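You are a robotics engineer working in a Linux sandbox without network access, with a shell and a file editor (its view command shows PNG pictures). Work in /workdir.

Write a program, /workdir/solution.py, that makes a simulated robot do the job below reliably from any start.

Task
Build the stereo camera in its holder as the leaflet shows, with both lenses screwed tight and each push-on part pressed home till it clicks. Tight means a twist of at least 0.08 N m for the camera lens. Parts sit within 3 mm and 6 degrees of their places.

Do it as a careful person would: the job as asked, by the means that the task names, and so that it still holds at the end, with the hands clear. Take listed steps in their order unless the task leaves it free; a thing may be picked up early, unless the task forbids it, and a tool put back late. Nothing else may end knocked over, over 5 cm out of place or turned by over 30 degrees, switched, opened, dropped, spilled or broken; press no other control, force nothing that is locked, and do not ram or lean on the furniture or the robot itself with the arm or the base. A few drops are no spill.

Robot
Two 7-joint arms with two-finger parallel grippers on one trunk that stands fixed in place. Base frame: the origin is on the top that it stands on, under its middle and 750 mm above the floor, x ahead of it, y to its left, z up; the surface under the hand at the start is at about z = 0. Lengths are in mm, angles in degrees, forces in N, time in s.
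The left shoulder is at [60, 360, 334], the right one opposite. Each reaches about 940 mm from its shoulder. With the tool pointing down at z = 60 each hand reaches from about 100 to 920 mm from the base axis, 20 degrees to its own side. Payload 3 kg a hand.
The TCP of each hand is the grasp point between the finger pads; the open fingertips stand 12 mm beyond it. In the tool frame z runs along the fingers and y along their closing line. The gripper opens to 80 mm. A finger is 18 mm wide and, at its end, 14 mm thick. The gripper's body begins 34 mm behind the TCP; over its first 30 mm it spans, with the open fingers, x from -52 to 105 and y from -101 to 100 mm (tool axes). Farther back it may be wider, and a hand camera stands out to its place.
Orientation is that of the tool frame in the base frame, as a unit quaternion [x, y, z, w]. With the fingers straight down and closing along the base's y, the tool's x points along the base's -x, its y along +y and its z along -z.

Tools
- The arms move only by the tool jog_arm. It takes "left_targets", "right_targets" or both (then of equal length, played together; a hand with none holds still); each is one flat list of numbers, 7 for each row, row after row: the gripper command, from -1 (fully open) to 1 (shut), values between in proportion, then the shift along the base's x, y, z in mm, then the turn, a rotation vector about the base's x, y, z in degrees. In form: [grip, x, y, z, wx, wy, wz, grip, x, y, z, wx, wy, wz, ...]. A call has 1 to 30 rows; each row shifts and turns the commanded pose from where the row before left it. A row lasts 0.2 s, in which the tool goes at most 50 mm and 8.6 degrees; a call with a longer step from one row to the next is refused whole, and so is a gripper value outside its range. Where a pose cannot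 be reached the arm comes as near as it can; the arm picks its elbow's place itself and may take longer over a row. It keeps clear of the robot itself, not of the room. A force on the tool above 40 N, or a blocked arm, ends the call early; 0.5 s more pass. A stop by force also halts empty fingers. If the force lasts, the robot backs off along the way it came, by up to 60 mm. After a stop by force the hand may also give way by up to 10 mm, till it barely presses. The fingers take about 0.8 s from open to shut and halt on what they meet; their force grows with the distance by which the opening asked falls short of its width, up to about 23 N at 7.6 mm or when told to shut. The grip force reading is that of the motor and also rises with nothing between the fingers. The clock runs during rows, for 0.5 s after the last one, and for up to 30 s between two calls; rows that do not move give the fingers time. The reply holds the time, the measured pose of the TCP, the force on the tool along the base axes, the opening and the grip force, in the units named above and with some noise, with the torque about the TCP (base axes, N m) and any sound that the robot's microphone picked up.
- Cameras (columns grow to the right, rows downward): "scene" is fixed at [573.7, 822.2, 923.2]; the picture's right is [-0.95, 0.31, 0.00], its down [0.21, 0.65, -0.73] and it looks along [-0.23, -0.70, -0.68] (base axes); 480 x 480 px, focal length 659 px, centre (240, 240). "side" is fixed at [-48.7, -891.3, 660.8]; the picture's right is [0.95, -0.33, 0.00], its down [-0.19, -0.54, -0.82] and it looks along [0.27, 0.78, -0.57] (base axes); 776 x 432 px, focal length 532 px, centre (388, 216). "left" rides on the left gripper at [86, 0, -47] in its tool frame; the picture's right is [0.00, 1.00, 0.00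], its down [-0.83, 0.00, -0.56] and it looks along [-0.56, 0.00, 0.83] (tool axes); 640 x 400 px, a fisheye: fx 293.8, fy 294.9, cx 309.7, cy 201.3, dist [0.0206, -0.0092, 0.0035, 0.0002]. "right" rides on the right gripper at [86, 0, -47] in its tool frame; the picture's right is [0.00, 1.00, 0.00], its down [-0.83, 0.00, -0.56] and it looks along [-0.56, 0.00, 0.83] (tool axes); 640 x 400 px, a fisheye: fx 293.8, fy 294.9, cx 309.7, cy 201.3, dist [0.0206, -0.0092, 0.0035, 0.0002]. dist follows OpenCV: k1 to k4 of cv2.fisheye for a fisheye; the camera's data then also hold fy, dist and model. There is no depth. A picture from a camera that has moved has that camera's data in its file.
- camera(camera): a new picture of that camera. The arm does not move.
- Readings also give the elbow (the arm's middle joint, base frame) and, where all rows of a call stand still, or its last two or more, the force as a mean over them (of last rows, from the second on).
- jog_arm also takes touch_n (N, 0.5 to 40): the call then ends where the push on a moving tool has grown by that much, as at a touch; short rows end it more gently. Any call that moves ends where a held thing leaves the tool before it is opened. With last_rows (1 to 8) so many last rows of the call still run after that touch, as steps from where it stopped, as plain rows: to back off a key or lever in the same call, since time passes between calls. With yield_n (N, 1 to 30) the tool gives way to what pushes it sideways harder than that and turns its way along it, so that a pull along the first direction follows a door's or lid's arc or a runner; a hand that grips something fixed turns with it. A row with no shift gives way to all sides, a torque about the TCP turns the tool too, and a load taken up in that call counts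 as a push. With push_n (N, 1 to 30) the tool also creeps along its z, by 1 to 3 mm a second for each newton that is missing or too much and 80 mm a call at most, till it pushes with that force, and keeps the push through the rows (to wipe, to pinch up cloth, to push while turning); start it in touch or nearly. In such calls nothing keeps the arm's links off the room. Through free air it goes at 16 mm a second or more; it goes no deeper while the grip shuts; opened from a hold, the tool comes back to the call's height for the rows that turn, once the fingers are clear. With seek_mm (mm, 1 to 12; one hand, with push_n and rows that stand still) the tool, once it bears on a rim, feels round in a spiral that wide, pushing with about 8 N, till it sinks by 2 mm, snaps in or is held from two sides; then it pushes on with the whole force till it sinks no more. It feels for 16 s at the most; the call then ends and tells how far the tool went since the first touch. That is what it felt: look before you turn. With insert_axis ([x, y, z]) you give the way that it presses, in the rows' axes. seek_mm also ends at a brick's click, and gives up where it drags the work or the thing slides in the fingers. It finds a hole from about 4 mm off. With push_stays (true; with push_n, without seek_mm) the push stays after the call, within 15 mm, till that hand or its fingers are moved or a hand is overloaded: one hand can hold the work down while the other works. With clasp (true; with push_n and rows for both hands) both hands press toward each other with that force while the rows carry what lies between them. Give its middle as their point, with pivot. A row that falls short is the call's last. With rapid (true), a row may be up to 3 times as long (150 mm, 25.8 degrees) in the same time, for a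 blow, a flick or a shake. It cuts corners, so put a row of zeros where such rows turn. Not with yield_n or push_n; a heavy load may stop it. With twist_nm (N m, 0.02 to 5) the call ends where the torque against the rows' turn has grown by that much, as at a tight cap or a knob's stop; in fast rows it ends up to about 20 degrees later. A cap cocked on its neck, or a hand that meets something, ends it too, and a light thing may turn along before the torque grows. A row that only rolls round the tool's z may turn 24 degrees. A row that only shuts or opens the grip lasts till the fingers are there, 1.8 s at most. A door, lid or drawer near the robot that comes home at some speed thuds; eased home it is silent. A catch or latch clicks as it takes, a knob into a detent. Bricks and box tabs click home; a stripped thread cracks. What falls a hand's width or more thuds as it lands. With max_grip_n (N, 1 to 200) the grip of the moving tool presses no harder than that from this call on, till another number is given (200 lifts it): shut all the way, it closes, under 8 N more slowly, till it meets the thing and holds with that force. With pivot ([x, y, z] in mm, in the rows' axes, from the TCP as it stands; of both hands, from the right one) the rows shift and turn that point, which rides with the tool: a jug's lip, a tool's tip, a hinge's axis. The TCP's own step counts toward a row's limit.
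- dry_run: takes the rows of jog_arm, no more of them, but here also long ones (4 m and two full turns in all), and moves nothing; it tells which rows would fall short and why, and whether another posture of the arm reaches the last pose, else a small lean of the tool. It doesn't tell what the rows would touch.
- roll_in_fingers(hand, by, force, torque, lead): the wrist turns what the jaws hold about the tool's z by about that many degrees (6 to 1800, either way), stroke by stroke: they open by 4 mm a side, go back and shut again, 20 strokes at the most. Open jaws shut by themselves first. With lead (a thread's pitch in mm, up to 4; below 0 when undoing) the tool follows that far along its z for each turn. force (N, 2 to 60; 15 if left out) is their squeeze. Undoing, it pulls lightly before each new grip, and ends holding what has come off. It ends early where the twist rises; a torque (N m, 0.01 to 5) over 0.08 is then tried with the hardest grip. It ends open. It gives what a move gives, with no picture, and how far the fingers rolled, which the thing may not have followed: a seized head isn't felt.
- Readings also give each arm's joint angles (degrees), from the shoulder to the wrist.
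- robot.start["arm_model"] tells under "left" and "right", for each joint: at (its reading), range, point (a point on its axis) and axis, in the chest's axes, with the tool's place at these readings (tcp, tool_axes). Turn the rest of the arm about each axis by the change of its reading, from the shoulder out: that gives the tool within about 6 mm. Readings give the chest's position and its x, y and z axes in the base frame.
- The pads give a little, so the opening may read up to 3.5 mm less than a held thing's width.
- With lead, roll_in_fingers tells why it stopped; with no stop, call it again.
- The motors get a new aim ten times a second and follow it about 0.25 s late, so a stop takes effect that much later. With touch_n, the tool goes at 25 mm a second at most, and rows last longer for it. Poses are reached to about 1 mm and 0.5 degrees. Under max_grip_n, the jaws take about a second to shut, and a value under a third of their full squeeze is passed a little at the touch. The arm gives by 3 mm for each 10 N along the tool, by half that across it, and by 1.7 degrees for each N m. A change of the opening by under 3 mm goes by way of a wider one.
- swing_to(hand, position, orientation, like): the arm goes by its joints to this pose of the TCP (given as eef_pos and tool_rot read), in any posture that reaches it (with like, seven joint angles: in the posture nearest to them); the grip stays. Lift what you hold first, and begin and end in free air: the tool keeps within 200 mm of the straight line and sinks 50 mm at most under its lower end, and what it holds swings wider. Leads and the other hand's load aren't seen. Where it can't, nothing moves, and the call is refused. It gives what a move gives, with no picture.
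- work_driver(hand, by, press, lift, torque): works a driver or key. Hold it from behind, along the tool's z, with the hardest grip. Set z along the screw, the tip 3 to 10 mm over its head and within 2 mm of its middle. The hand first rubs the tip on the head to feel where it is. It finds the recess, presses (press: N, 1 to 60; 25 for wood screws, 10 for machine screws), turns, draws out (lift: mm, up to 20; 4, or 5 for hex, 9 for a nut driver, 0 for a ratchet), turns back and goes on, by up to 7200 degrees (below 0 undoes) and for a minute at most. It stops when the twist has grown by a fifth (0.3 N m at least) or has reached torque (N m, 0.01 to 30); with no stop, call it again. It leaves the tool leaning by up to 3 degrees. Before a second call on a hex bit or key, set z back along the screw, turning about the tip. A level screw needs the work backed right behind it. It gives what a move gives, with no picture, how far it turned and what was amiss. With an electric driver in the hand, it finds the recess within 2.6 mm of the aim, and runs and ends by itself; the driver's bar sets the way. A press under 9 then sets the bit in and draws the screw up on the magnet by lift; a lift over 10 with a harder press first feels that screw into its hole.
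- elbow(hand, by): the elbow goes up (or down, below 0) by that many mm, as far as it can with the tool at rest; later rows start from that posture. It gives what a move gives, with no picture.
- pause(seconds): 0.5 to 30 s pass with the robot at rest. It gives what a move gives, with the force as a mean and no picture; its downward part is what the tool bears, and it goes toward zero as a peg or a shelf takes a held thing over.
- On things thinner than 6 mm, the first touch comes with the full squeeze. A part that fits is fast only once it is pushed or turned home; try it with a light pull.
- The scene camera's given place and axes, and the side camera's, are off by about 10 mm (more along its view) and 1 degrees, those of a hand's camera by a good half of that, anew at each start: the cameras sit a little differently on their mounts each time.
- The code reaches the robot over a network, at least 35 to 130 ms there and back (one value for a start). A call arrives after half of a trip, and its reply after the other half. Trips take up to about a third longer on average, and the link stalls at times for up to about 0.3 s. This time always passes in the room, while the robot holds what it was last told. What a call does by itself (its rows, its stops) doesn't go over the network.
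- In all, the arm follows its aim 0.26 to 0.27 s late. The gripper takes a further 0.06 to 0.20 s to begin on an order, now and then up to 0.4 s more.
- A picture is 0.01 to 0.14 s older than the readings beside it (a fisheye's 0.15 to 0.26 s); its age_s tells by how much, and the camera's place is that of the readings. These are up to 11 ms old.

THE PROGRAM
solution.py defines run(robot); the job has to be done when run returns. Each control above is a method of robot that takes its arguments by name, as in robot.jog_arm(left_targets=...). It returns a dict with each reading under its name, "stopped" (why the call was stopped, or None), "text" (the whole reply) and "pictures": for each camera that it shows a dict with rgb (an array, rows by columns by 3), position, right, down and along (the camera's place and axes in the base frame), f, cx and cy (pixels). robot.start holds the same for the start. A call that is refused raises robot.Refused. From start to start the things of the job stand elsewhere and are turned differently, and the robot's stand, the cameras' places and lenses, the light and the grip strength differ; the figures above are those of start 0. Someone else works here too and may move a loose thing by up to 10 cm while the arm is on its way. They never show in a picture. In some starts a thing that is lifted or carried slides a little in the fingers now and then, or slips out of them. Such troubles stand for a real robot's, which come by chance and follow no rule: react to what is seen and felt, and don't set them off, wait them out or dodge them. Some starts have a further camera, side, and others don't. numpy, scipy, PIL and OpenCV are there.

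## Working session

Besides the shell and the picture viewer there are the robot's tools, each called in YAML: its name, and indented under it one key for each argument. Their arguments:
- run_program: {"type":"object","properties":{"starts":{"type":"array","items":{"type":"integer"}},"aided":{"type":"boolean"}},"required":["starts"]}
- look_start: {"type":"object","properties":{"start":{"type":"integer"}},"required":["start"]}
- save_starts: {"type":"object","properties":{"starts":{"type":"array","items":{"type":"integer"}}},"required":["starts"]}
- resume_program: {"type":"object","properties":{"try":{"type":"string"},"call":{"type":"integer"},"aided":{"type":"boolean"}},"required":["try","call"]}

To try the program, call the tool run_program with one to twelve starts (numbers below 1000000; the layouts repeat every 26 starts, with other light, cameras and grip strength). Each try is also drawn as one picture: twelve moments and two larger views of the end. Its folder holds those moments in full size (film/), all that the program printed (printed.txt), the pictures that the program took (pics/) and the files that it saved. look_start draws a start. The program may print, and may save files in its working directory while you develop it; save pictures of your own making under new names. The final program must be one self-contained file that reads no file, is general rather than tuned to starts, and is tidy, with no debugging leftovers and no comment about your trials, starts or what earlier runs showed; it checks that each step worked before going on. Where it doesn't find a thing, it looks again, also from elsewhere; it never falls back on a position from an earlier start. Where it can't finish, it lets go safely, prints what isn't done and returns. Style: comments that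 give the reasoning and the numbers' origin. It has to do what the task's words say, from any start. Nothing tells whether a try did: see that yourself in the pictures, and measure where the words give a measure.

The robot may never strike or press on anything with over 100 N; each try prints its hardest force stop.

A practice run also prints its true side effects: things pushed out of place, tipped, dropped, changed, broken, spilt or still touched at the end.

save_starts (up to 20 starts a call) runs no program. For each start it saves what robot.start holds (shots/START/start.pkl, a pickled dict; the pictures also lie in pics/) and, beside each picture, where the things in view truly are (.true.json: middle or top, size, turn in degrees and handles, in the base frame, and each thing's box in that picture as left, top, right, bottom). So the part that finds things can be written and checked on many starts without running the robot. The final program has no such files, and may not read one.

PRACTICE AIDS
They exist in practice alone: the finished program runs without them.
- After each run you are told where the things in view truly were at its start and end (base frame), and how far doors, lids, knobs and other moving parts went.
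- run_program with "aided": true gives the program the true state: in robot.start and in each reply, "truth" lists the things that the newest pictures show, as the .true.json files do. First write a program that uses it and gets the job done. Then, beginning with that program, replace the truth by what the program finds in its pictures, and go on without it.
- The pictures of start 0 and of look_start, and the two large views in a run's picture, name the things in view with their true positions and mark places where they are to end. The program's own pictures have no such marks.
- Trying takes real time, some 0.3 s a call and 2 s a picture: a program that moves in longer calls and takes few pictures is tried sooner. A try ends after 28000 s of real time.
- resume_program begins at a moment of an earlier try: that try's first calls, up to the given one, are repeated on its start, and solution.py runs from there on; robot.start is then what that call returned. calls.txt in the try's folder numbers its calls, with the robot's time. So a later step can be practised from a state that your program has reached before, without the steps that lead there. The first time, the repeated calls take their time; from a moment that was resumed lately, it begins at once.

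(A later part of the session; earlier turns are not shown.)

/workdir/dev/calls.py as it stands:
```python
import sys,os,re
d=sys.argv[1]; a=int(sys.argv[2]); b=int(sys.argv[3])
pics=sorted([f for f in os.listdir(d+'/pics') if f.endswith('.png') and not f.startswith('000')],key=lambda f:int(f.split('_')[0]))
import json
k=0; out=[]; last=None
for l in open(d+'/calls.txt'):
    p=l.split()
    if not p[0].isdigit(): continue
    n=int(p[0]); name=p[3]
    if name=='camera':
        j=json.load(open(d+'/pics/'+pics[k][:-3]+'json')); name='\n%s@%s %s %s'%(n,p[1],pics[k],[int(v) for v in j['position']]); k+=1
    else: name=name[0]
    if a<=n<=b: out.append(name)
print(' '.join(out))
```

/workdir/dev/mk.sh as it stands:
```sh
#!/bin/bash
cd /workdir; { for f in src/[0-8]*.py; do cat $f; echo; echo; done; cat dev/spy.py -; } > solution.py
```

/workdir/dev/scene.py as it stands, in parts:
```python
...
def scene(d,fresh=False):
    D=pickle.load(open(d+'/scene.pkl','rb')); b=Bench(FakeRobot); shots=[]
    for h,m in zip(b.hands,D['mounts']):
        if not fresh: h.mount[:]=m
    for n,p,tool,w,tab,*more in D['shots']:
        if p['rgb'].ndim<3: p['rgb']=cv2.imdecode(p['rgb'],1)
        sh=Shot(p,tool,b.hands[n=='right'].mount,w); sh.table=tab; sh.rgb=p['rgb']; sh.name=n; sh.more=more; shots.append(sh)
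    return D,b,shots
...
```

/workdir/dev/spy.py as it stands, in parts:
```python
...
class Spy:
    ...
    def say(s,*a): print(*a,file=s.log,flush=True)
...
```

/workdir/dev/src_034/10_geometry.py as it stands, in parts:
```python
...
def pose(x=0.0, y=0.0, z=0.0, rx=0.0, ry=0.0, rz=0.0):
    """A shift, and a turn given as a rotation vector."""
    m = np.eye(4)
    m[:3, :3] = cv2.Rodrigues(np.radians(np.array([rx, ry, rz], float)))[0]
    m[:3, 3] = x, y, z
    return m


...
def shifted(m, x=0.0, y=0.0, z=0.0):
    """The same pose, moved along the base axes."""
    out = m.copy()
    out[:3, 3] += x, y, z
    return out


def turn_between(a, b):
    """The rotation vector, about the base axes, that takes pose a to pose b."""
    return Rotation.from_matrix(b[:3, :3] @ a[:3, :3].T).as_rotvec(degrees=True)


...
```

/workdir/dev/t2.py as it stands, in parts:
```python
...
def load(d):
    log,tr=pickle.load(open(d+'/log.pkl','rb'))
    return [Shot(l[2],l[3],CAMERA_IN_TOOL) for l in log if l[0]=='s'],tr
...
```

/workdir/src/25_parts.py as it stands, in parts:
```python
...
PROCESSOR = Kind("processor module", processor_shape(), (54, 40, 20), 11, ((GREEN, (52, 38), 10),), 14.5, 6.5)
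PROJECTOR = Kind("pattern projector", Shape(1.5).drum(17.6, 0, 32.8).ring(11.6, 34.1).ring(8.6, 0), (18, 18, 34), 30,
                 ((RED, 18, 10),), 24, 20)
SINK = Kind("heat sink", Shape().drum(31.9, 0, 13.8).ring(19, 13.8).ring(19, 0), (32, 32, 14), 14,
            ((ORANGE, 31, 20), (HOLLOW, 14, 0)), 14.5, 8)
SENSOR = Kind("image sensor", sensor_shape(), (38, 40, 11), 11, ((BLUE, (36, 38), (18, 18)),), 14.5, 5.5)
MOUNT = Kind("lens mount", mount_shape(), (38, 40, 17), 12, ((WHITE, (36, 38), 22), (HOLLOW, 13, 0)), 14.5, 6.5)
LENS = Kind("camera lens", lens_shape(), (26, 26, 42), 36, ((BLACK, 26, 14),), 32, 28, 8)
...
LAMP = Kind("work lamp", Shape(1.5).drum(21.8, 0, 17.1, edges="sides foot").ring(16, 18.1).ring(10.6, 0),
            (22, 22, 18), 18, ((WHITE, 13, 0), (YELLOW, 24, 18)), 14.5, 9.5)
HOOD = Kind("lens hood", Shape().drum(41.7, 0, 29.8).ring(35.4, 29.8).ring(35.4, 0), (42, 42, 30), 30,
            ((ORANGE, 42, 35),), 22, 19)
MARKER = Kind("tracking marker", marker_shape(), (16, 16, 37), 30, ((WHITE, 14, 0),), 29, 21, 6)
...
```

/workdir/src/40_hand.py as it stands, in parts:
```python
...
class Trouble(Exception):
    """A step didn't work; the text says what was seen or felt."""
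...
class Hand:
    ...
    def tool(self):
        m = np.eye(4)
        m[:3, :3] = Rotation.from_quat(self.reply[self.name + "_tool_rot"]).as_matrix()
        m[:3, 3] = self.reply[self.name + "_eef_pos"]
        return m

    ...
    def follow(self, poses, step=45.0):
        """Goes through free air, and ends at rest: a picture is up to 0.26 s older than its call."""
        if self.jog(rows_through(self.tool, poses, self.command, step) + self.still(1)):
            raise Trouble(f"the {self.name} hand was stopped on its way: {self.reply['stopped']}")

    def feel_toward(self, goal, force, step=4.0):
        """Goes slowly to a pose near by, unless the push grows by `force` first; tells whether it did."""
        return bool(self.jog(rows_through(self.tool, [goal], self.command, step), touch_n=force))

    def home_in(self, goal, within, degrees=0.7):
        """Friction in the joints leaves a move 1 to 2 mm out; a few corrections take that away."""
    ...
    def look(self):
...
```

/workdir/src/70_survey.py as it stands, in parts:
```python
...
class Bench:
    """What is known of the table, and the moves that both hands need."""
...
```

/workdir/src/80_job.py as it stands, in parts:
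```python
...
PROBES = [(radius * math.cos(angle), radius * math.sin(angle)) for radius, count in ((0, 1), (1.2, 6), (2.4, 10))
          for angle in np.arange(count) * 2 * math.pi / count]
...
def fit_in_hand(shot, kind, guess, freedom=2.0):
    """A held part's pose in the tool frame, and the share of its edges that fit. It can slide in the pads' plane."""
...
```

```bash
cd /workdir; python dev/calls.py runs/035_start238 820 1006 | head -3| awk '{print $1,$2,$3,$4,$5, NF}'; sed -n '823,1005p' runs/035_start238/calls.txt | awk '{printf "%s:%s%s ", $1,$2, ($4=="jog_arm"?"":$4)}' | cut -c1-2200; python - <<'E'
import cv2,numpy as np
d='runs/035_start238/pics/'
ims=[cv2.imread(d+n) for n in ('871_right.png','876_right.png','879_right.png','1082_right.png')]
cv2.imwrite('v/m.png',np.vstack([np.hstack(ims[:2]),np.hstack(ims[2:])]))
E
```

```text
     0
820@1377.8 876_right.png [254, -501, 102] 7
823@1385.6 879_right.png [243, -76, 174] 186
823:1385.6camera 824:1386.5 825:1387.2 826:1388.2 827:1388.9 828:1389.9 829:1391.1 830:1392.1 831:1392.8 832:1393.6 833:1394.8 834:1395.8 835:1396.7 836:1398.1 837:1399.0 838:1399.8 839:1401.1 840:1402.0 841:1402.8 842:1403.5 843:1404.3 844:1405.0 845:1405.8 846:1407.2 847:1408.1 848:1408.9 849:1410.0 850:1411.0 851:1411.8 852:1413.0 853:1414.0 854:1414.7 855:1415.5 856:1416.2 857:1417.0 858:1417.7 859:1418.5 860:1419.9 861:1420.8 862:1421.6 863:1422.3 864:1423.6 865:1424.6 866:1425.3 867:1426.1 868:1426.9 869:1427.6 870:1428.4 871:1429.1 872:1430.3 873:1431.3 874:1432.0 875:1433.3 876:1434.3 877:1435.0 878:1435.8 879:1436.5 880:1437.3 881:1438.1 882:1438.8 883:1440.2 884:1441.2 885:1442.0 886:1443.2 887:1444.2 888:1444.9 889:1446.3 890:1447.2 891:1448.0 892:1448.7 893:1449.5 894:1450.2 895:1451.5 896:1452.4 897:1453.2 898:1454.5 899:1455.5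 900:1456.4 901:1457.1 902:1457.9 903:1458.6 904:1459.4 905:1460.1 906:1461.4 907:1463.0 908:1464.3 909:1470.9 910:1474.1 911:1474.1dry_run 912:1479.7 913:1480.7 914:1481.4 915:1482.4 916:1483.3 917:1484.3 918:1485.0 919:1486.4 920:1487.4 921:1488.1 922:1489.5 923:1490.5 924:1491.2 925:1492.1 926:1492.8 927:1494.2 928:1495.1 929:1495.9 930:1496.6 931:1498.0 932:1499.0 933:1499.7 934:1500.5 935:1502.0 936:1502.9 937:1503.7 938:1504.4 939:1505.2 940:1506.6 941:1507.5 942:1508.3 943:1509.8 944:1510.7 945:1511.5 946:1512.2 947:1513.0 948:1514.5 949:1515.4 950:1516.2 951:1517.7 952:1518.6 953:1519.4 954:1520.2 955:1521.5 956:1522.5 957:1523.2 958:1524.0 959:1524.8 960:1525.5 961:1526.3 962:1527.0 963:1528.4 964:1529.3 965:1530.1 966:1530.8 967:1531.6 968:1532.3 969:1533.1 970:1534.5 971:1535.4 972:1536.2 973:1536.9 974:1538.4 975:1539.4 976:1540.1 977:1540.9 978:1542.3 979:1543.3 980:1544.0 981:1544.8 982:1545.6 983:1546.3 984:1547.8 985:1548.7 986:1549.6 987:1550.3 988:1551.1 989:1551.9 990:1552.6 991:1553.4 992:1554.8 993:1555.7 994:1556.5 995:1558.0 996:1558.9 997:1560.0 998:1561.2 999:1562.5 1000:1567.7 1001:1569.0swing_to 1002:1570.0 1003:1571.0 1004:1574.7 1005:1574.8camera 
```

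View /workdir/v/m.png

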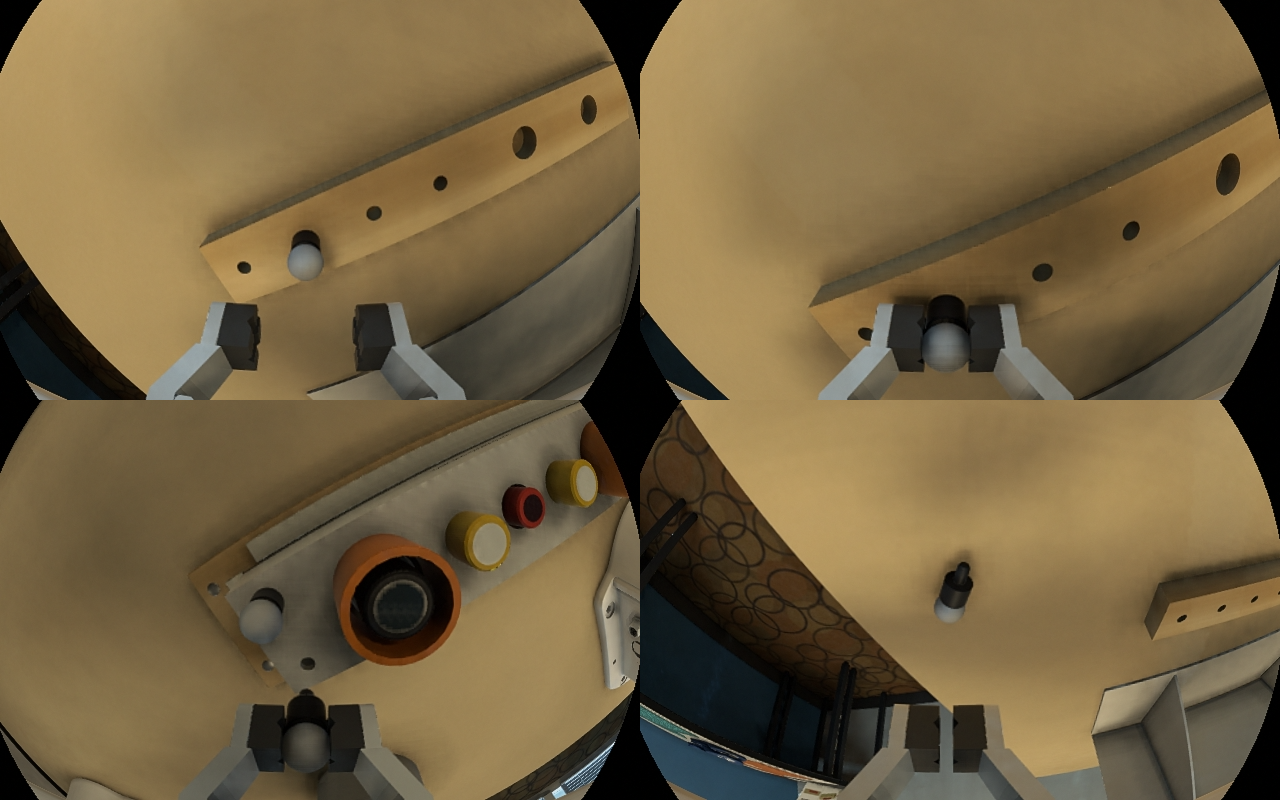

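```bash
cd /workdir; for d in runs/02[6-9]_* runs/03[0-4]_*; do grep -h "# PLAN tracking\|# PROBE\|TROUBLE a tr\|# SLID" $d/spy.txt | awk -v d=$d '/PLAN/{p=$0; sub(/.*> /,"",p); split(p,a," "); s=a[1]" "a[3]" "a[4]" "a[5]} /PROBE/{printf "%s r=%.1f\n", s, sqrt($5*$5+$6*$6)} /TROUBLE/{print s" FAIL "d}'; done | sort | uniq -c | sort -k2 | column -c 200; python dev/calls.py runs/035_start244 560 1001 | awk '{print $1,$2,$3,$4,$5, NF-5}' | column -c 200
```

```text
bash: column: command not found
bash: column: command not found
```

```bash
cd /workdir; for d in runs/02[6-9]_* runs/03[0-4]_*; do grep -h "# PLAN tracking\|# PROBE\|TROUBLE a tr\|# SLID" $d/spy.txt | awk -v d=$d '/PLAN/{p=$0; sub(/.*> /,"",p); split(p,a," "); s=a[3]" "a[4]" "a[5]} /PROBE/{printf "%s r=%.1f\n", s, sqrt($5*$5+$6*$6)} /TROUBLE/{print s" FAIL "d}'; done | sort | uniq -c | paste - - - -; python dev/calls.py runs/035_start244 560 1001 | awk '{print $1,$2,$3,$4,$5, NF-5}' | paste - - -
```

```text
      4 t-15 s0 h29 r=0.0	      2 t-15 s0 h29 r=1.2	      1 t-25 s0 h1 r=1.2	      2 t-30 s0 h29 r=0.0
      1 t-30 s0 h29 r=1.2	      1 t-30 s0 h29 r=2.4	      1 t0 s-3 h1 r=0.0	      1 t0 s0 h17 r=0.0
     15 t0 s0 h29 r=0.0	      5 t0 s0 h29 r=1.2	      1 t0 s0 h29 r=2.4	      3 t15 s0 h29 r=0.0
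      1 t30 s0 h29 r=0.0	      1 t30 s0 h29 r=1.2		
j     -4	561@1061.3 613_right.png [227, 31, 172] 9	571@1072.1 623_right.png [228, 33, 170] 6
578@1087.1 630_right.png [383, -234, 99] 4	583@1092.6 635_right.png [377, -238, 58] 2	586@1098.7 638_right.png [276, 226, 129] 16
603@1114.7 656_right.png [277, 227, 143] 7	611@1131.5 664_right.png [329, -263, 128] 4	616@1137.0 669_right.png [328, -265, 82] 2
619@1142.8 672_right.png [194, 268, 154] 18	638@1162.1 692_right.png [191, 266, 168] 7	646@1183.2 700_left.png [329, -172, 127] 5
652@1189.5 706_left.png [328, -170, 82] 2	655@1194.0 709_left.png [257, 151, 153] 123	779@1352.0 836_left.png [284, 469, 394] 1
781@1355.0 839_left.png [395, 283, 398] 1	783@1358.0 841_left.png [285, 89, 396] 3	787@1370.5 845_right.png [284, -470, 398] 1
789@1373.5 847_right.png [395, -280, 396] 1	791@1375.8 849_right.png [285, -91, 399] 6	798@1392.7 856_left.png [306, -140, 123] 4
803@1397.9 861_left.png [307, -142, 82] 2	806@1401.8 864_left.png [224, 144, 151] 10	817@1413.4 875_left.png [226, 142, 166] 19
837@1446.6 897_right.png [285, -284, 149] 5	843@1460.4 903_left.png [285, 468, 396] 1	845@1463.4 905_left.png [396, 280, 396] 1
847@1466.0 907_left.png [285, 87, 397] 3	851@1478.9 911_right.png [285, -471, 396] 1	853@1481.9 913_right.png [396, -281, 399] 1
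855@1484.6 915_right.png [282, -88, 393] 11	867@1499.7 927_left.png [431, 550, 77] 5	873@1514.4 934_left.png [284, 469, 396] 1
875@1517.4 936_left.png [396, 277, 398] 1	877@1519.8 938_left.png [284, 93, 394] 3	881@1533.0 942_right.png [284, -472, 397] 1
883@1536.0 944_right.png [394, -279, 397] 1	885@1538.3 946_right.png [285, -95, 393] 10	896@1553.9 957_left.png [285, 468, 397] 1
898@1556.9 959_left.png [395, 282, 397] 1	900@1559.9 961_left.png [283, 90, 397] 4	905@1574.4 966_right.png [285, -471, 395] 1
907@1577.4 968_right.png [393, -280, 397] 1	909@1579.8 970_right.png [285, -90, 398] 5	915@1592.4 977_right.png [357, -324, 148] 4
920@1597.9 982_right.png [354, -326, 103] 2	923@1601.8 985_right.png [182, 15, 176] 9	933@1611.8 995_right.png [182, 16, 187] 6
940@1627.7 1002_left.png [284, 467, 397] 1	942@1630.7 1004_left.png [396, 283, 398] 1	944@1633.6 1006_left.png [284, 88, 393] 3
948@1646.7 1010_right.png [285, -471, 397] 1	950@1649.7 1012_right.png [391, -282, 397] 1	952@1652.0 1014_right.png [288, -93, 398] 5
958@1670.4 1020_left.png [227, 47, 212] 4	963@1687.5 1026_right.png [197, -57, 160] 2	966@1692.6 1029_right.png [337, 54, 162] 15
982@1726.8 1045_left.png [160, -5, 96] 2	985@1732.7 1048_left.png [231, 41, 201] 10	996@1744.2 1059_left.png [237, 43, 215] 2
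```

```bash
cd /workdir; python - <<'E'
import cv2,numpy as np
d='runs/035_start244/pics/'
N='706_left 709_left 856_left 861_left 864_left 875_left 897_right 927_left 977_right 982_right 985_right 995_right 1020_left 1026_right 1045_left 1059_left'.split()
ims=[]
for n in N:
    im=cv2.imread(d+n+'.png')[130:400,150:470].copy(); cv2.putText(im,n,(3,14),0,.5,(255,255,255),1); ims.append(im)
cv2.imwrite('v/m.png',np.vstack([np.hstack(ims[i:i+4]) for i in range(0,16,4)]))
E
```

```text
(no output)
```

View /workdir/v/m.png

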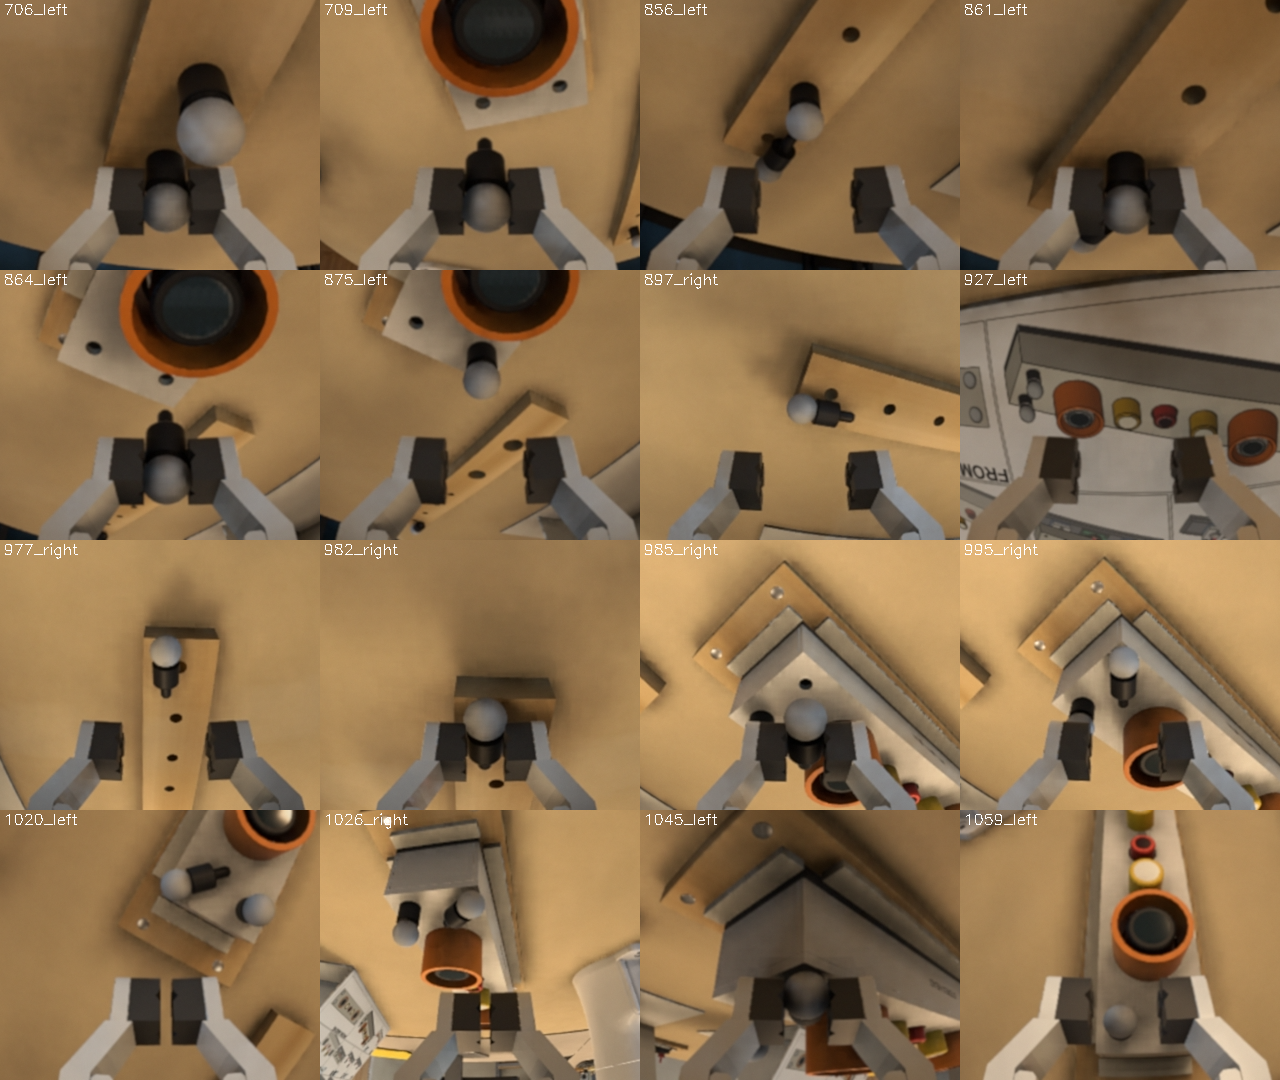

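```bash
cd /workdir; grep -n -A32 "# PLAN tracking" runs/030_start158/spy.txt | head -60 | cut -c1-230; grep -h "# bias\|# PLAN\|truth in hand\|PROBE" runs/030_*/spy.txt | grep -A3 "PLAN tracking" | grep -v "^--" | paste - - - - | sed 's/  */ /g' | cut -c24-250 | head -40
```

```text
609:   # PLAN tracking marker [ 405.57 -384.33] l y-9 t-30 s0 h29 o16 c1.5 > l y-46 t-30 s0 h29 o10 c1.6 [ 232.84 -230.9 ]
610-477 dry left 18 every row is in reach
611-478 jog l 30 g0.20  t998 [ 455.  -324.4  267.5] yaw-69 tip-28 F [-0.1 -0.4  0.5] w 32.4 q [ 27  43  42  86 -36  35   9] 
612-479 jog l 8 g0.20  t1000 [ 406.2 -383.2   80.2] yaw-75 tip-30 F [0.  0.8 0.1] w 32.4 q [ 41  64  30  74 -43  21  11] 
613-480 camera left
614-   # locate tracking marker [ 405.54 -384.6 ] moved [-0.03 -0.27] yaw -0.0 share 0.89
615-481 jog l 5 g0.20 {'touch_n': 6} t1002 [ 404.4 -386.4   60.4] yaw-75 tip-30 F [-0.9  0.3  0. ] w 32.4 q [ 43  67  29  72 -43  20  11] 
616-482 jog l 6 g0.20 {'touch_n': 6} t1004 [ 405.9 -383.9   35.5] yaw-75 tip-30 F [-0.2 -0.4 -0.4] w 32.4 q [ 44  70  28  70 -43  19  11] 
617-483 jog l 1 g1.00  t1005 [ 405.9 -383.9   35.5] yaw-75 tip-30 F [-0.3 -0.1 -1.3] w 14.4 q [ 44  70  28  70 -43  19  10] 
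618-484 camera left
619-   # bias [ 1.46 -0.31 -1.38] [-0.   -1.56 -0.  ] share 0.77
620-485 dry left 12 every row is in reach
621-486 jog l 13 g1.00  t1009 [ 232.9 -230.7  100.4] yaw-120 tip-30 F [0.3 0.1 0.3] w 14.4 q [ 11  53  55 122 -50  16 -24] 
622-487 camera left
623-   # truth in hand [ 0.74 -0.27 -1.11] tilt 1 yaw 86
624-   # load [-0.46 -0.01  0.25] [-0.   -0.11 -0.  ] share 0.72 unmoved 0.70
625-   # refit camera cover [ 0.08 -0.42  0.4   0.17] share 0.97 [0.31 0.15 0.13 0.09]
626-488 jog l 1 g1.00  t1010 [ 232.8 -230.8   98.4] yaw-120 tip-30 F [-0.3  0.8  0.6] w 14.4 q [ 11  53  55 121 -51  16 -24] 
627-489 jog l 2 g1.00 {'touch_n': 5} t1011 [ 233.2 -230.1   92.5] yaw-120 tip-31 F [-0.9  0.7 -0.4] w 14.4 q [ 12  54  54 121 -51  15 -24] 
628-490 jog l 2 g1.00 {'touch_n': 5} t1012 [ 232.1 -230.5   87.5] yaw-120 tip-30 F [-0.5 -0.9 -0.9] w 14.4 q [ 12  54  53 121 -51  15 -24] 
629-491 jog l 2 g1.00  t1013 [ 232.7 -230.3   89.3] yaw-120 tip-30 F [0.2 0.3 0.6] w 14.4 q [ 12  54  54 121 -52  16 -23] 
630-492 jog l 4 g1.00 {'touch_n': 3} t1015 [ 233.2 -229.9   85.6] yaw-120 tip-30 F [-0.8  0.4  1.4] w 14.4 q [ 12  54  53 121 -53  16 -23] stopped in row 4 (left hand): the force on the tool changed by as much as w
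631-493 jog l 2 g1.00  t1016 [ 233.2 -230.1   88.8] yaw-120 tip-30 F [0.3 0.1 0.3] w 14.4 q [ 12  54  54 121 -52  16 -23] 
632-494 jog l 1 g1.00  t1017 [ 234.6 -230.3   88.3] yaw-120 tip-30 F [ 0.4  1.3 -0.7] w 14.4 q [ 12  54  54 121 -52  15 -23] 
633-495 jog l 4 g1.00 {'touch_n': 3} t1018 [ 233.3 -231.5   83.9] yaw-120 tip-30 F [-0.1 -0.9  0. ] w 14.4 q [ 13  54  53 120 -53  15 -22] stopped in row 4 (left hand): the force on the tool changed by as much as w
634-496 jog l 2 g1.00  t1019 [ 234.3 -230.6   88.7] yaw-120 tip-30 F [-0.2 -1.1 -0.2] w 14.4 q [ 12  54  54 121 -52  15 -23] 
635-497 jog l 1 g1.00  t1020 [ 233.4 -229.5   88.7] yaw-120 tip-30 F [-0.2 -0.2 -0.1] w 14.4 q [ 12  54  53 121 -52  15 -23] 
636-498 jog l 4 g1.00 {'touch_n': 3} t1021 [ 233.7 -230.5   85.4] yaw-120 tip-30 F [-0.2 -2.1  0.5] w 14.4 q [ 12  54  53 121 -52  15 -23] stopped in row 4 (left hand): the force on the tool changed by as much as w
637-499 jog l 2 g1.00  t1022 [ 234.  -230.3   88.7] yaw-120 tip-30 F [ 0.6  0.4 -0.1] w 14.4 q [ 12  54  53 121 -52  15 -23] 
638-500 jog l 1 g1.00  t1023 [ 232.7 -229.9   88.4] yaw-120 tip-30 F [ 0.  -0.7  0.7] w 14.4 q [ 12  54  54 121 -52  16 -24] 
639-501 jog l 4 g1.00 {'touch_n': 3} t1025 [ 233.  -230.6   84.3] yaw-120 tip-30 F [-0.4  0.3 -0.1] w 14.4 q [ 12  55  54 120 -52  16 -24] stopped in row 4 (left hand): the force on the tool changed by as much as w
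640-502 jog l 2 g1.00  t1026 [ 232.5 -230.    89.5] yaw-120 tip-30 F [ 0.5 -0.4  0. ] w 14.4 q [ 12  54  54 121 -52  16 -24] 
641-503 jog l 1 g1.00  t1027 [ 232.6 -229.8   88.2] yaw-120 tip-30 F [-0.1  0.  -0.1] w 14.4 q [ 12  54  53 121 -52  14 -22] 
--
690:   # PLAN tracking marker [ 397.37 -492.66] r y-53 t0 s0 h29 o16 c0.4 > r y24 t0 s0 h29 o16 c0.2 > l y3 t0 s0 h29 o16 c0.0 > l y25 t0 s0 h29 o10 c1.0 [232.9  11.1]
691-548 dry right 18 every row is in reach
692-549 jog r 25 g0.20  t1071 [ 396.1 -491.7   79.4] yaw-75 tip-0 F [0.9 0.2 0.1] w 31.8 q [-28   5   6 163  -3  13  56] 
693-550 camera right
694-   # locate tracking marker [ 397.4  -491.74] moved [0.04 0.92] yaw -0.0 share 0.94
695-551 jog r 4 g0.20 {'touch_n': 6} t1073 [ 397.6 -491.9   59.3] yaw-75 tip-0 F [ 0.7 -0.2 -0.3] w 31.8 q [-27   9   4 162  -5   9  58] 
696-552 jog r 5 g0.20 {'touch_n': 6} t1074 [ 398.4 -493.6   35.9] yaw-75 tip0 F [-0.2 -0.1  0.3] w 31.8 q [-27  15   4 160  -6   5  57] 
697-553 jog r 1 g0.20  t1075 [ 398.1 -492.5   35.9] yaw-75 tip-0 F [0.  0.6 0. ] w 31.8 q [-24  15   2 160  -6   5  58] 
698-554 jog r 1 g1.00  t1076 [ 398.1 -492.4   35.8] yaw-75 tip-0 F [ 0.9  0.9 -0.4] w 14.2 q [-24  15   2 160  -6   5  58] 
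699-555 camera right
700-   # bias [ 0.86 -0.08 -0.67] [-0.    0.07 -0.  ] share 0.78
701-556 dry right 20 every row is in reach
702-557 jog r 30 g1.00  t1084 [231.8  14.5  99.8] yaw90 tip-0 F [ 0.6  0.4 -0.5] w 14.1 q [ 11  10  50 153 -21  21 -10] 
703-558 camera right
704-   # truth in hand [ 1.07 -0.21  0.5 ] tilt 0 yaw 86
705-   # load [-2.79  0.06  2.13] [-0.    7.02  0.  ] share 0.81 unmoved 0.35
706-   # SLID [-2.79  0.06  2.13]
707-   # refit camera cover [ 0.13 -0.4   0.25 -0.01] share 0.89 [0.24 0.17 0.17 0.11]
708-559 jog r 4 g1.00  t1085 [233.    8.7 100.6] yaw90 tip-5 F [-0.3 -0.4  0.5] w 14.1 q [  7   9  52 157 -18  13 -14] 
709-560 jog r 1 g1.00  t1086 [232.4   7.5  99.4] yaw90 tip-7 F [ 0.7  1.2 -0.7] w 14.1 q [  8   9  51 158 -19  11 -13] 
710-561 jog r 2 g1.00 {'touch_n': 5} t1087 [233.2   8.1  95.1] yaw90 tip-7 F [ 0.2  0.4 -0.8] w 14.1 q [ 11  10  48 158 -22  10 -10] 
711-562 jog r 2 g1.00 {'touch_n': 5} t1088 [232.5   8.2  91.3] yaw90 tip-7 F [-0.5 -0.2 -0.5] w 14.1 q [ 11  11  46 158 -23  10 -10] 
712-563 jog r 2 g1.00  t1089 [232.7   8.3  89.8] yaw90 tip-7 F [-0.3  0.2  0.8] w 14.1 q [ 12  11  45 158 -24   9 -10] 
713-564 jog r 4 g1.00 {'touch_n': 3} t1091 [232.6   8.2  82.2] yaw90 tip-7 F [-0.1  0.9  0. ] w 14.1 q [ 16  13  40 157 -28   8  -7] 
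714-   # PROBE in at 0.0 0.0
715-565 jog r 3 g1.00 {'touch_n': 5} t1092 [233.1   8.2  77.7] yaw90 tip-7 F [0.2 0.5 0.5] w 14.1 q [ 19  14  38 157 -30   8  -6] stopped in row 3 (right hand): the force on the tool changed by as much as 
 [ 430.85 -411.07] l y4 t-30 s0 h29 o16 c4.2 > l y-46 t-30 s0 h29 o10 c1.6 [ 233.09 -230.35]	 # bias [-1.37 0.21 0.38] [ 0. -1.26 -0. ] share 0.65	 # truth in hand [-2.37 0.21 1.14] tilt 0 yaw 83	 # PROBE in at 1.94164078649987
 [ 426.62 -446.98] r y58 t0 s0 h29 o16 c0.7 > r y24 t0 s0 h29 o16 c0.2 > l y3 t0 s0 h29 o16 c0.0 > l y40 t0 s0 h29 o10 c1.1 [232.99 11.65]	 # bias [ 0.53 0.26 -0.64] [0. 1. 0.] share 0.87	 # truth in hand [ 0.77 -0.61 -0.51] ti
 [233.48 12.2 ] l y3 t0 s0 h29 o16 c0.0 > l y40 t0 s0 h29 o10 c1.1 [ 267.09 -230.34]	 # bias [ 0.76 0.25 -0.91] [0. 0.27 0. ] share 0.88	 # truth in hand [-0.17 -0.59 0.1 ] tilt 1 yaw 38	 # PROBE in at 0.0 0.0
 [ 422.17 -482.68] r y63 t0 s0 h29 o16 c0.7 > r y24 t0 s0 h29 o10 c0.2 [232.99 11.65]	 # bias [ 0.5 0.14 -0.87] [0. 0.84 0. ] share 0.90	 # truth in hand [ 0.3 -0.28 0.3 ] tilt 1 yaw 83	 # PROBE in at -0.5999999999999998 1.0392
 [ 417.93 -518.22] r y-6 t0 s0 h29 o16 c0.0 > r y-30 t0 s0 h29 o10 c1.0 [266.99 11.66]	 # bias [ 0.69 0.28 -0.71] [-0. 0.76 0. ] share 0.94	 # truth in hand [0.39 0.21 0. ] tilt 0 yaw 83	 # PROBE in at 0.0 0.0
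 [ 405.57 -384.33] l y-9 t-30 s0 h29 o16 c1.5 > l y-46 t-30 s0 h29 o10 c1.6 [ 232.84 -230.9 ]	 # bias [ 1.46 -0.31 -1.38] [-0. -1.56 -0. ] share 0.77	 # truth in hand [ 0.74 -0.27 -1.11] tilt 1 yaw 86	 # PROBE in at -0.60000000
 [ 397.37 -492.66] r y-53 t0 s0 h29 o16 c0.4 > r y24 t0 s0 h29 o16 c0.2 > l y3 t0 s0 h29 o16 c0.0 > l y25 t0 s0 h29 o10 c1.0 [232.9 11.1]	 # bias [ 0.86 -0.08 -0.67] [-0. 0.07 -0. ] share 0.78	 # truth in hand [ 1.07 -0.21 0.5 
 [232.52 10.98] l y3 t0 s0 h29 o16 c0.0 > l y25 t0 s0 h29 o10 c1.0 [ 266.84 -230.91]	 # bias [ 0.65 -0.21 -0.89] [ 0. 0.74 -0. ] share 0.79	 # truth in hand [ 0.42 -0.02 -0. ] tilt 1 yaw -19	 # PROBE in at 1.2 0.0
 [ 399.96 -456.49] r y-59 t0 s0 h29 o16 c0.4 > r y24 t0 s0 h29 o10 c0.2 [232.9 11.1]	 # bias [ 0.55 -0.05 -0.68] [0. 0.2 0. ] share 0.65	 # truth in hand [ 0.61 -0.69 -1.49] tilt 0 yaw 86	 # PROBE in at 0.0 0.0
 [ 402.47 -420.43] r y-4 t0 s0 h29 o16 c0.0 > r y-15 t0 s0 h29 o10 c0.9 [266.9 11.09]	 # bias [ 0.43 0.09 -1.05] [-0. 0.42 -0. ] share 0.75	 # truth in hand [ 0.14 -0.05 -0.3 ] tilt 1 yaw 86	 # PROBE in at 0.0 0.0
 [ 439.76 -335.55] l y16 t-15 s0 h29 o16 c1.6 > l y-31 t-15 s0 h29 o10 c0.5 [ 232.89 -230.98]	 # bias [ 0.07 -0.13 -0.24] [ 0. 0.2 -0. ] share 0.82	 # truth in hand [-0.28 -0.02 -0.34] tilt 0 yaw -90	 # PROBE in at 1.2 0.0
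 [ 439.52 -371.16] l y17 t-15 s0 h29 o16 c3.7 > l y-139 t-15 s0 h29 o10 c2.0 [ 266.89 -230.98]	 # bias [ 0.75 -0.03 -0.24] [-0. 0.04 -0. ] share 0.78	 # truth in hand [ 0.51 -0.41 -0.66] tilt 0 yaw -89	 # PROBE in at 0.0 0.0
 [ 439.54 -443.53] r y57 t-15 s0 h29 o16 c1.4 > r y39 t-15 s0 h29 o10 c0.5 [232.89 11.02]	 # bias [ 0.29 -0.28 -1. ] [-0. 0.21 0. ] share 0.81	 # truth in hand [ 0.88 -0.38 -0.65] tilt 0 yaw 89	 # PROBE in at 0.0 0.0
 [ 439.49 -407.34] r y7 t0 s0 h29 o16 c0.0 > r y-30 t0 s0 h29 o10 c1.0 [266.89 11.02]	 # bias [ 0.5 -0.38 -1.1 ] [0. 0.44 0. ] share 0.87	 # truth in hand [ 1.25 -0.34 0.1 ] tilt 1 yaw -90	 # PROBE in at 0.6000000000000001 1.03
 [ 387.75 -522.64] r y-48 t30 s0 h29 o16 c1.3 > r y8 t30 s0 h29 o10 c3.3 [ 233.32 -231.09]	 # bias [ 0.85 -0.19 -0.2 ] [ 0. 0.14 -0. ] share 0.84	 # truth in hand [0.21 0.54 0. ] tilt 1 yaw -86	 # PROBE in at 1.2 0.0
 [ 390.73 -558.28] r y0 t0 s0 h29 o16 c0.0 > r y0 t0 s0 h29 o16 c0.0 > l y-30 t0 s0 h29 o16 c0.2 > l y25 t0 s0 h29 o10 c1.0 [266.78 10.99]	 # bias [ 0.54 -0.26 -0.51] [-0. 0.09 -0. ] share 0.88	 # truth in hand [ 0.19 -0.03 -0.
 [267.62 10.93] l y-30 t0 s0 h29 o16 c0.2 > l y25 t0 s0 h29 o10 c1.0 [ 267.32 -231.01]	 # bias [ 0.36 0.23 -0.2 ] [0. 0.34 0. ] share 0.92	 # truth in hand [ 0.45 -0.15 0.1 ] tilt 1 yaw -85	 # PROBE in at 0.0 0.0
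 [ 384.56 -486.63] r y-38 t0 s0 h29 o16 c0.3 > r y40 t0 s0 h29 o10 c0.3 [232.78 10.91]	 # bias [ 0.82 -0.21 -0.44] [ 0. -0.11 0. ] share 0.88	 # truth in hand [0.82 0.07 0.29] tilt 1 yaw -85	 # PROBE in at 0.0 0.0
 [ 381.32 -450.68] r y0 t0 s0 h29 o16 c0.0 > r y-30 t0 s0 h29 o10 c1.0 [266.78 10.99]	 # bias [ 0.29 -0.2 -0.46] [-0. -0.33 0. ] share 0.73	 # truth in hand [ 0.01 -0.35 -0.2 ] tilt 1 yaw -85	 # PROBE in at 0.6000000000000001 1
 [ 365.24 -308.64] l y-9 t0 s0 h29 o16 c0.1 > l y-34 t0 s0 h29 o10 c0.2 [ 233.51 -130.95]	 # bias [ 0.32 0.4 -0.29] [-0. 0.6 0. ] share 0.86	 # truth in hand [ 0.55 -0.19 -0.39] tilt 0 yaw 89	 # PROBE in at 0.7416407864998739 2
 [ 364.71 -344.68] l y-8 t-15 s0 h29 o16 c0.3 > l y22 t-15 s0 h29 o10 c2.4 [ 267.51 -130.93]	 # bias [ 0.97 0.41 -0.63] [-0. -0.31 0. ] share 0.74	 # truth in hand [ 0.74 -0.36 -0.1 ] tilt 0 yaw 89	 # PROBE in at -0.60000000000
 [ 363.01 -416.94] r y-64 t15 s0 h29 o16 c0.7 > r y35 t15 s0 h29 o10 c0.5 [233.31 111.05]	 # bias [ 0.35 -0.17 -0.14] [-0. -0.16 0. ] share 0.87	 # truth in hand [0.81 0.28 0.22] tilt 1 yaw 89	 # PROBE in at 0.0 0.0
 [ 363.78 -380.9 ] r y3 t15 s0 h29 o16 c0.3 > r y-36 t15 s0 h29 o10 c1.3 [267.31 111.07]	 # bias [ 0.44 -0.14 -0.29] [ 0. -0.05 0. ] share 0.85	 # truth in hand [0.48 0.45 0.34] tilt 1 yaw 89	 # PROBE in at 0.0 0.0
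 [ 385.1 -396.04] l y-8 t-30 s0 h29 o16 c1.4 > l y-47 t-30 s0 h29 o10 c1.6 [ 233.15 -180.97]	 # bias [ 0.54 0.38 -0.71] [-0. -1.57 -0. ] share 0.67	 # truth in hand [ 0.17 0.15 -0.44] tilt 1 yaw -84	 # PROBE in at 0.0 0.0
 [ 389.04 -431.9 ] r y-47 t15 s0 h29 o16 c0.6 > r y-70 t15 s0 h29 o6 c5.5 [ 267.15 -180.9 ]	 # bias [ 0.24 -0.28 0.01] [0. 0.59 0. ] share 0.95	 # truth in hand [ 0.37 -0.58 -0.32] tilt 1 yaw -84	 # PROBE in at 0.0 0.0
 [ 397.07 -503.63] r y-36 t0 s0 h29 o16 c0.2 > r y-3 t0 s0 h29 o10 c0.0 [266.65 61.1 ]	 # bias [ 0.6 -0.09 -0.64] [0. 0.88 0. ] share 0.84	 # truth in hand [ 0.08 0.37 -0.2 ] tilt 0 yaw -84	 # PROBE in at 0.0 0.0
 [ 393.01 -467.67] r y2 t0 s0 h29 o16 c0.0 > r y67 t0 s0 h29 o10 c1.2 [232.65 61.03]	 # bias [ 0.91 -0.13 -0.38] [-0. 0.84 0. ] share 0.84	 # truth in hand [ 1.14 0.38 -0.3 ] tilt 1 yaw -84	 # PROBE in at -1.2 1.469576158976823
 [ 353.67 -144.91] r y68 t-15 s0 h29 o16 c0.7 > r y44 t-15 s0 h29 o10 c0.5 [232.97 311.15]	 # bias [-0.02 0.02 -0.4 ] [-0. 0.57 -0. ] share 0.63	 # truth in hand [ 0.01 0.14 -0.21] tilt 0 yaw 88	 # PROBE in at 0.0 0.0
 [ 352.59 -181.05] r y43 t0 s0 h29 o16 c0.3 > r y-27 t0 s0 h29 o10 c1.0 [266.97 311.1 ]	 # bias [-1.16 0.12 -0.12] [-0. 0.26 0. ] share 0.85	 # truth in hand [-0.4 -0.2 -0.1] tilt 0 yaw 89	 # PROBE in at 0.0 0.0
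 [ 350.33 -253.14] l y-10 t0 s0 h29 o16 c0.1 > l y-45 t0 s0 h29 o10 c0.3 [232.66 69.15]	 # bias [ 0.69 0.11 -0.86] [-0. 0.65 0. ] share 0.79	 # truth in hand [ 0.89 0.68 -0.1 ] tilt 0 yaw 88	 # PROBE in at 0.0 0.0
 [ 351.46 -217.06] l y3 t0 s0 h29 o16 c0.0 > l y9 t0 s0 h29 o10 c0.9 [266.66 69.1 ]	 # bias [ 0.9 0.17 -0.94] [-0. 0.53 0. ] share 0.81	 # truth in hand [ 1.06 0.37 -0.3 ] tilt 1 yaw 88	 # PROBE in at 0.0 0.0
```

```bash
cd /workdir; python - <<'E'
import pickle
D=pickle.load(open('runs/034_start216/scene.pkl','rb'))
for t in D['shots'][-1][7][:16]: print(t)
E
cat > dev/probe_exp.py <<'E'
def tamper(B,spy):
    import os
    global probe
    n=int(os.getcwd().split('start')[-1]); rng=np.random.default_rng(n); b=B.bench
    skip=(PROCESSOR,PROJECTOR,SINK,SENSOR,MOUNT,LENS,LAMP,HOOD); empty=Bench.empty_seats
    Bench.empty_seats=lambda self,step: [] if step.kind in skip else empty(self,step)
    def truth(hand,goal,tag):
        shot=hand.look(); th=next(t for t in b.things if t.held is not None); P=shot.tool@th.held@pose(z=MARKER.size[2]/2)
        c=[t for t in spy.seen if t['name']==MARKER.name]; t=min(c,key=lambda t:np.linalg.norm(t['centre']-P[:3,3]))
        f,share=fit_in_hand(shot,MARKER,th.looked)
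        say('PX',tag,'inhand',shot.tool[:3,:3].T@(t['centre']-P[:3,3]),'tilt',t['tilt'],'tool-goal',(hand.tool-goal)[:3,3],'fit',((f-th.looked)@[0,0,18.5,1])[:3],turn_between(th.looked,f),'%.2f'%share,'w',hand.opening)
    def probe(hand, goal, entry):
        off=[(x*1.5,y*1.5) for x,y in PROBES[7::2]]
        for x, y in off+PROBES:
            hand.follow([shifted(hand.tool, z=goal[2, 3] + entry + 3 - hand.tool[2, 3])], 10)
            hand.home_in(shifted(goal, x, y, entry + 3), 0.5)
            truth(hand,goal,'at %.1f %.1f'%(x,y))
            hand.feel_toward(shifted(hand.tool, z=-8), 5, 2.0)
            say('PX down',(hand.tool-goal)[:3,3],hand.force)
            if hand.tool[2, 3] - goal[2, 3] < entry - 3:
                say('PROBE in at', x, y)
                return
        raise Trouble("a tracking marker doesn't find its hole")
E
cat dev/probe_exp.py dev/run_job.py | dev/mk.sh
```

```text
{'name': 'heat sink', 'centre': [158.0, 256.0, 7.0], 'size': [32.0, 32.0, 14.0], 'yaw': -114.0, 'tilt': 0, 'foot_top_z': [0.0, 14.0]}
{'name': 'image sensor', 'centre': [323.0, 146.0, 6.0], 'size': [38.0, 40.0, 11.0], 'yaw': -100.0, 'tilt': 0, 'foot_top_z': [0.0, 11.0]}
{'name': 'lens mount', 'centre': [439.0, 165.0, 9.0], 'size': [38.0, 40.0, 17.0], 'yaw': -94.0, 'tilt': 0, 'foot_top_z': [0.0, 17.0]}
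{'name': 'image sensor', 'centre': [333.0, 212.0, 6.0], 'size': [38.0, 40.0, 11.0], 'yaw': -55.0, 'tilt': 0, 'foot_top_z': [0.0, 11.0]}
{'name': 'lens mount', 'centre': [369.0, 284.0, 9.0], 'size': [38.0, 40.0, 17.0], 'yaw': -56.0, 'tilt': 0, 'foot_top_z': [0.0, 17.0]}
{'name': 'tracking marker', 'centre': [385.0, -395.0, 25.0], 'size': [16.0, 16.0, 37.0], 'yaw': -84.0, 'tilt': 0, 'foot_top_z': [6.0, 43.0]}
{'name': 'tracking marker', 'centre': [389.0, -431.0, 25.0], 'size': [16.0, 16.0, 37.0], 'yaw': -84.0, 'tilt': 0, 'foot_top_z': [6.0, 43.0]}
{'name': 'tracking marker', 'centre': [393.0, -467.0, 25.0], 'size': [16.0, 16.0, 37.0], 'yaw': -84.0, 'tilt': 0, 'foot_top_z': [6.0, 43.0]}
{'name': 'tracking marker', 'centre': [397.0, -503.0, 25.0], 'size': [16.0, 16.0, 37.0], 'yaw': -84.0, 'tilt': 0, 'foot_top_z': [6.0, 43.0]}
{'name': 'processor module', 'centre': [85.0, 134.0, 10.0], 'size': [54.0, 40.0, 20.0], 'yaw': -82.0, 'tilt': 0, 'foot_top_z': [0.0, 20.0]}
{'name': 'pattern projector', 'centre': [77.0, 218.0, 17.0], 'size': [18.0, 18.0, 34.0], 'yaw': -67.0, 'tilt': 0, 'foot_top_z': [0.0, 34.0]}
{'name': 'camera lens', 'centre': [372.0, -281.0, 29.0], 'size': [26.0, 26.0, 42.0], 'yaw': -84.0, 'tilt': 0, 'foot_top_z': [8.0, 50.0]}
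{'name': 'camera lens', 'centre': [379.0, -341.0, 29.0], 'size': [26.0, 26.0, 42.0], 'yaw': -84.0, 'tilt': 0, 'foot_top_z': [8.0, 50.0]}
{'name': 'camera cover', 'centre': [250.0, -60.0, 42.0], 'size': [270.0, 58.0, 43.0], 'yaw': -90.0, 'tilt': 0, 'foot_top_z': [20.0, 63.0]}
{'name': 'lens hood', 'centre': [268.0, -305.0, 15.0], 'size': [42.0, 42.0, 30.0], 'yaw': -89.0, 'tilt': 0, 'foot_top_z': [0.0, 30.0]}
{'name': 'work lamp', 'centre': [339.0, -161.0, 9.0], 'size': [22.0, 22.0, 18.0], 'yaw': -103.0, 'tilt': 0, 'foot_top_z': [0.0, 18.0]}
```

run_program:
  starts: [238,244]
  aided: true

```text
start 238: the program ran to its end; ended at 641 s after 538 calls; force stops 0; side effects: none; picture: runs/036_start238/film.png
truly, at the start (base frame, mm): heat sink middle [54.0, 102.0, 7.0], turned -93.0 degrees; image sensor middle [258.0, 58.0, 6.0], turned -95.0 degrees; lens mount middle [373.0, 105.0, 9.0], turned -96.0 degrees; image sensor middle [123.0, 172.0, 6.0], turned -120.0 degrees; lens mount middle [347.0, 192.0, 9.0], turned -105.0 degrees; tracking marker middle [324.0, -464.0, 25.0], turned -95.0 degrees; tracking marker middle [321.0, -500.0, 25.0], turned -95.0 degrees; tracking marker middle [318.0, -535.0, 25.0], turned -95.0 degrees; tracking marker middle [314.0, -571.0, 25.0], turned -95.0 degrees; processor module middle [137.0, 82.0, 10.0], turned -111.0 degrees; pattern projector middle [33.0, 211.0, 17.0], turned -66.0 degrees; camera lens middle [334.0, -349.0, 29.0], turned -95.0 degrees; camera lens middle [329.0, -409.0, 29.0], turned -95.0 degrees; camera cover middle [340.0, -129.0, 22.0], turned -75.0 degrees; lens hood middle [237.0, -391.0, 15.0], turned -86.0 degrees; work lamp middle [156.0, -432.0, 9.0], turned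 -108.0 degrees
truly, at the end (base frame, mm): heat sink middle [54.0, 102.0, 7.0], turned -93.0 degrees; image sensor middle [258.0, 58.0, 6.0], turned -95.0 degrees; lens mount middle [373.0, 105.0, 9.0], turned -96.0 degrees; image sensor middle [123.0, 172.0, 6.0], turned -120.0 degrees; lens mount middle [347.0, 192.0, 9.0], turned -105.0 degrees; tracking marker middle [184.0, -280.0, 65.0], turned -140.0 degrees; tracking marker middle [217.0, -38.0, 65.0], turned 141.0 degrees; tracking marker middle [184.0, -39.0, 65.0], turned 114.0 degrees; tracking marker middle [218.0, -281.0, 65.0], turned 25.0 degrees; processor module middle [137.0, 82.0, 10.0], turned -111.0 degrees; pattern projector middle [33.0, 211.0, 17.0], turned -66.0 degrees; camera lens middle [333.0, -349.0, 29.0], turned -95.0 degrees; camera lens middle [328.0, -409.0, 29.0], turned -95.0 degrees; camera cover middle [200.0, -160.0, 42.0], turned -90.0 degrees; lens hood middle [237.0, -391.0, 15.0], turned -86.0 degrees; work lamp middle [156.0, -432.0, 9.0], turned -108.0 degrees
Trouble: the tracking marker doesn't look seated.
The stereo camera is built.

start 244: the program ran to its end; ended at 604 s after 421 calls; force stops 0; side effects: none; picture: runs/036_start244/film.png
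truly, at the start (base frame, mm): heat sink middle [176.0, 525.0, 7.0], turned -103.0 degrees; image sensor middle [296.0, 443.0, 6.0], turned -110.0 degrees; lens mount middle [365.0, 434.0, 9.0], turned -79.0 degrees; image sensor middle [249.0, 517.0, 6.0], turned -114.0 degrees; lens mount middle [349.0, 527.0, 9.0], turned -83.0 degrees; tracking marker middle [354.0, -145.0, 25.0], turned -92.0 degrees; tracking marker middle [353.0, -181.0, 25.0], turned -92.0 degrees; tracking marker middle [352.0, -217.0, 25.0], turned -92.0 degrees; tracking marker middle [351.0, -253.0, 25.0], turned -92.0 degrees; processor module middle [171.0, 424.0, 10.0], turned -120.0 degrees; pattern projector middle [222.0, 624.0, 17.0], turned -59.0 degrees; camera lens middle [358.0, -30.0, 29.0], turned -92.0 degrees; camera lens middle [356.0, -90.0, 29.0], turned -92.0 degrees; camera cover middle [359.0, 250.0, 22.0], turned -88.0 degrees; lens hood middle [275.0, -30.0, 15.0], turned -103.0 degrees; work lamp middle [73.0, -43.0, 9.0], turned -129.0 degrees
truly, at the end (base frame, mm): heat sink middle [176.0, 525.0, 7.0], turned -103.0 degrees; image sensor middle [296.0, 443.0, 6.0], turned -110.0 degrees; lens mount middle [365.0, 434.0, 9.0], turned -79.0 degrees; image sensor middle [249.0, 517.0, 6.0], turned -114.0 degrees; lens mount middle [349.0, 527.0, 9.0], turned -83.0 degrees; tracking marker middle [234.0, 311.0, 65.0], turned -78.0 degrees; tracking marker middle [268.0, 310.0, 65.0], turned -137.0 degrees; tracking marker middle [232.0, 68.0, 65.0], turned -143.0 degrees; tracking marker middle [266.0, 69.0, 65.0], turned -77.0 degrees; processor module middle [171.0, 424.0, 10.0], turned -120.0 degrees; pattern projector middle [222.0, 624.0, 17.0],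 turned -59.0 degrees; camera lens middle [357.0, -29.0, 29.0], turned -92.0 degrees; camera lens middle [355.0, -89.0, 29.0], turned -92.0 degrees; camera cover middle [250.0, 190.0, 42.0], turned -90.0 degrees; lens hood middle [275.0, -30.0, 15.0], turned -103.0 degrees; work lamp middle [73.0, -43.0, 9.0], turned -129.0 degrees
Trouble: the tracking marker doesn't look seated.
The stereo camera is built.
```

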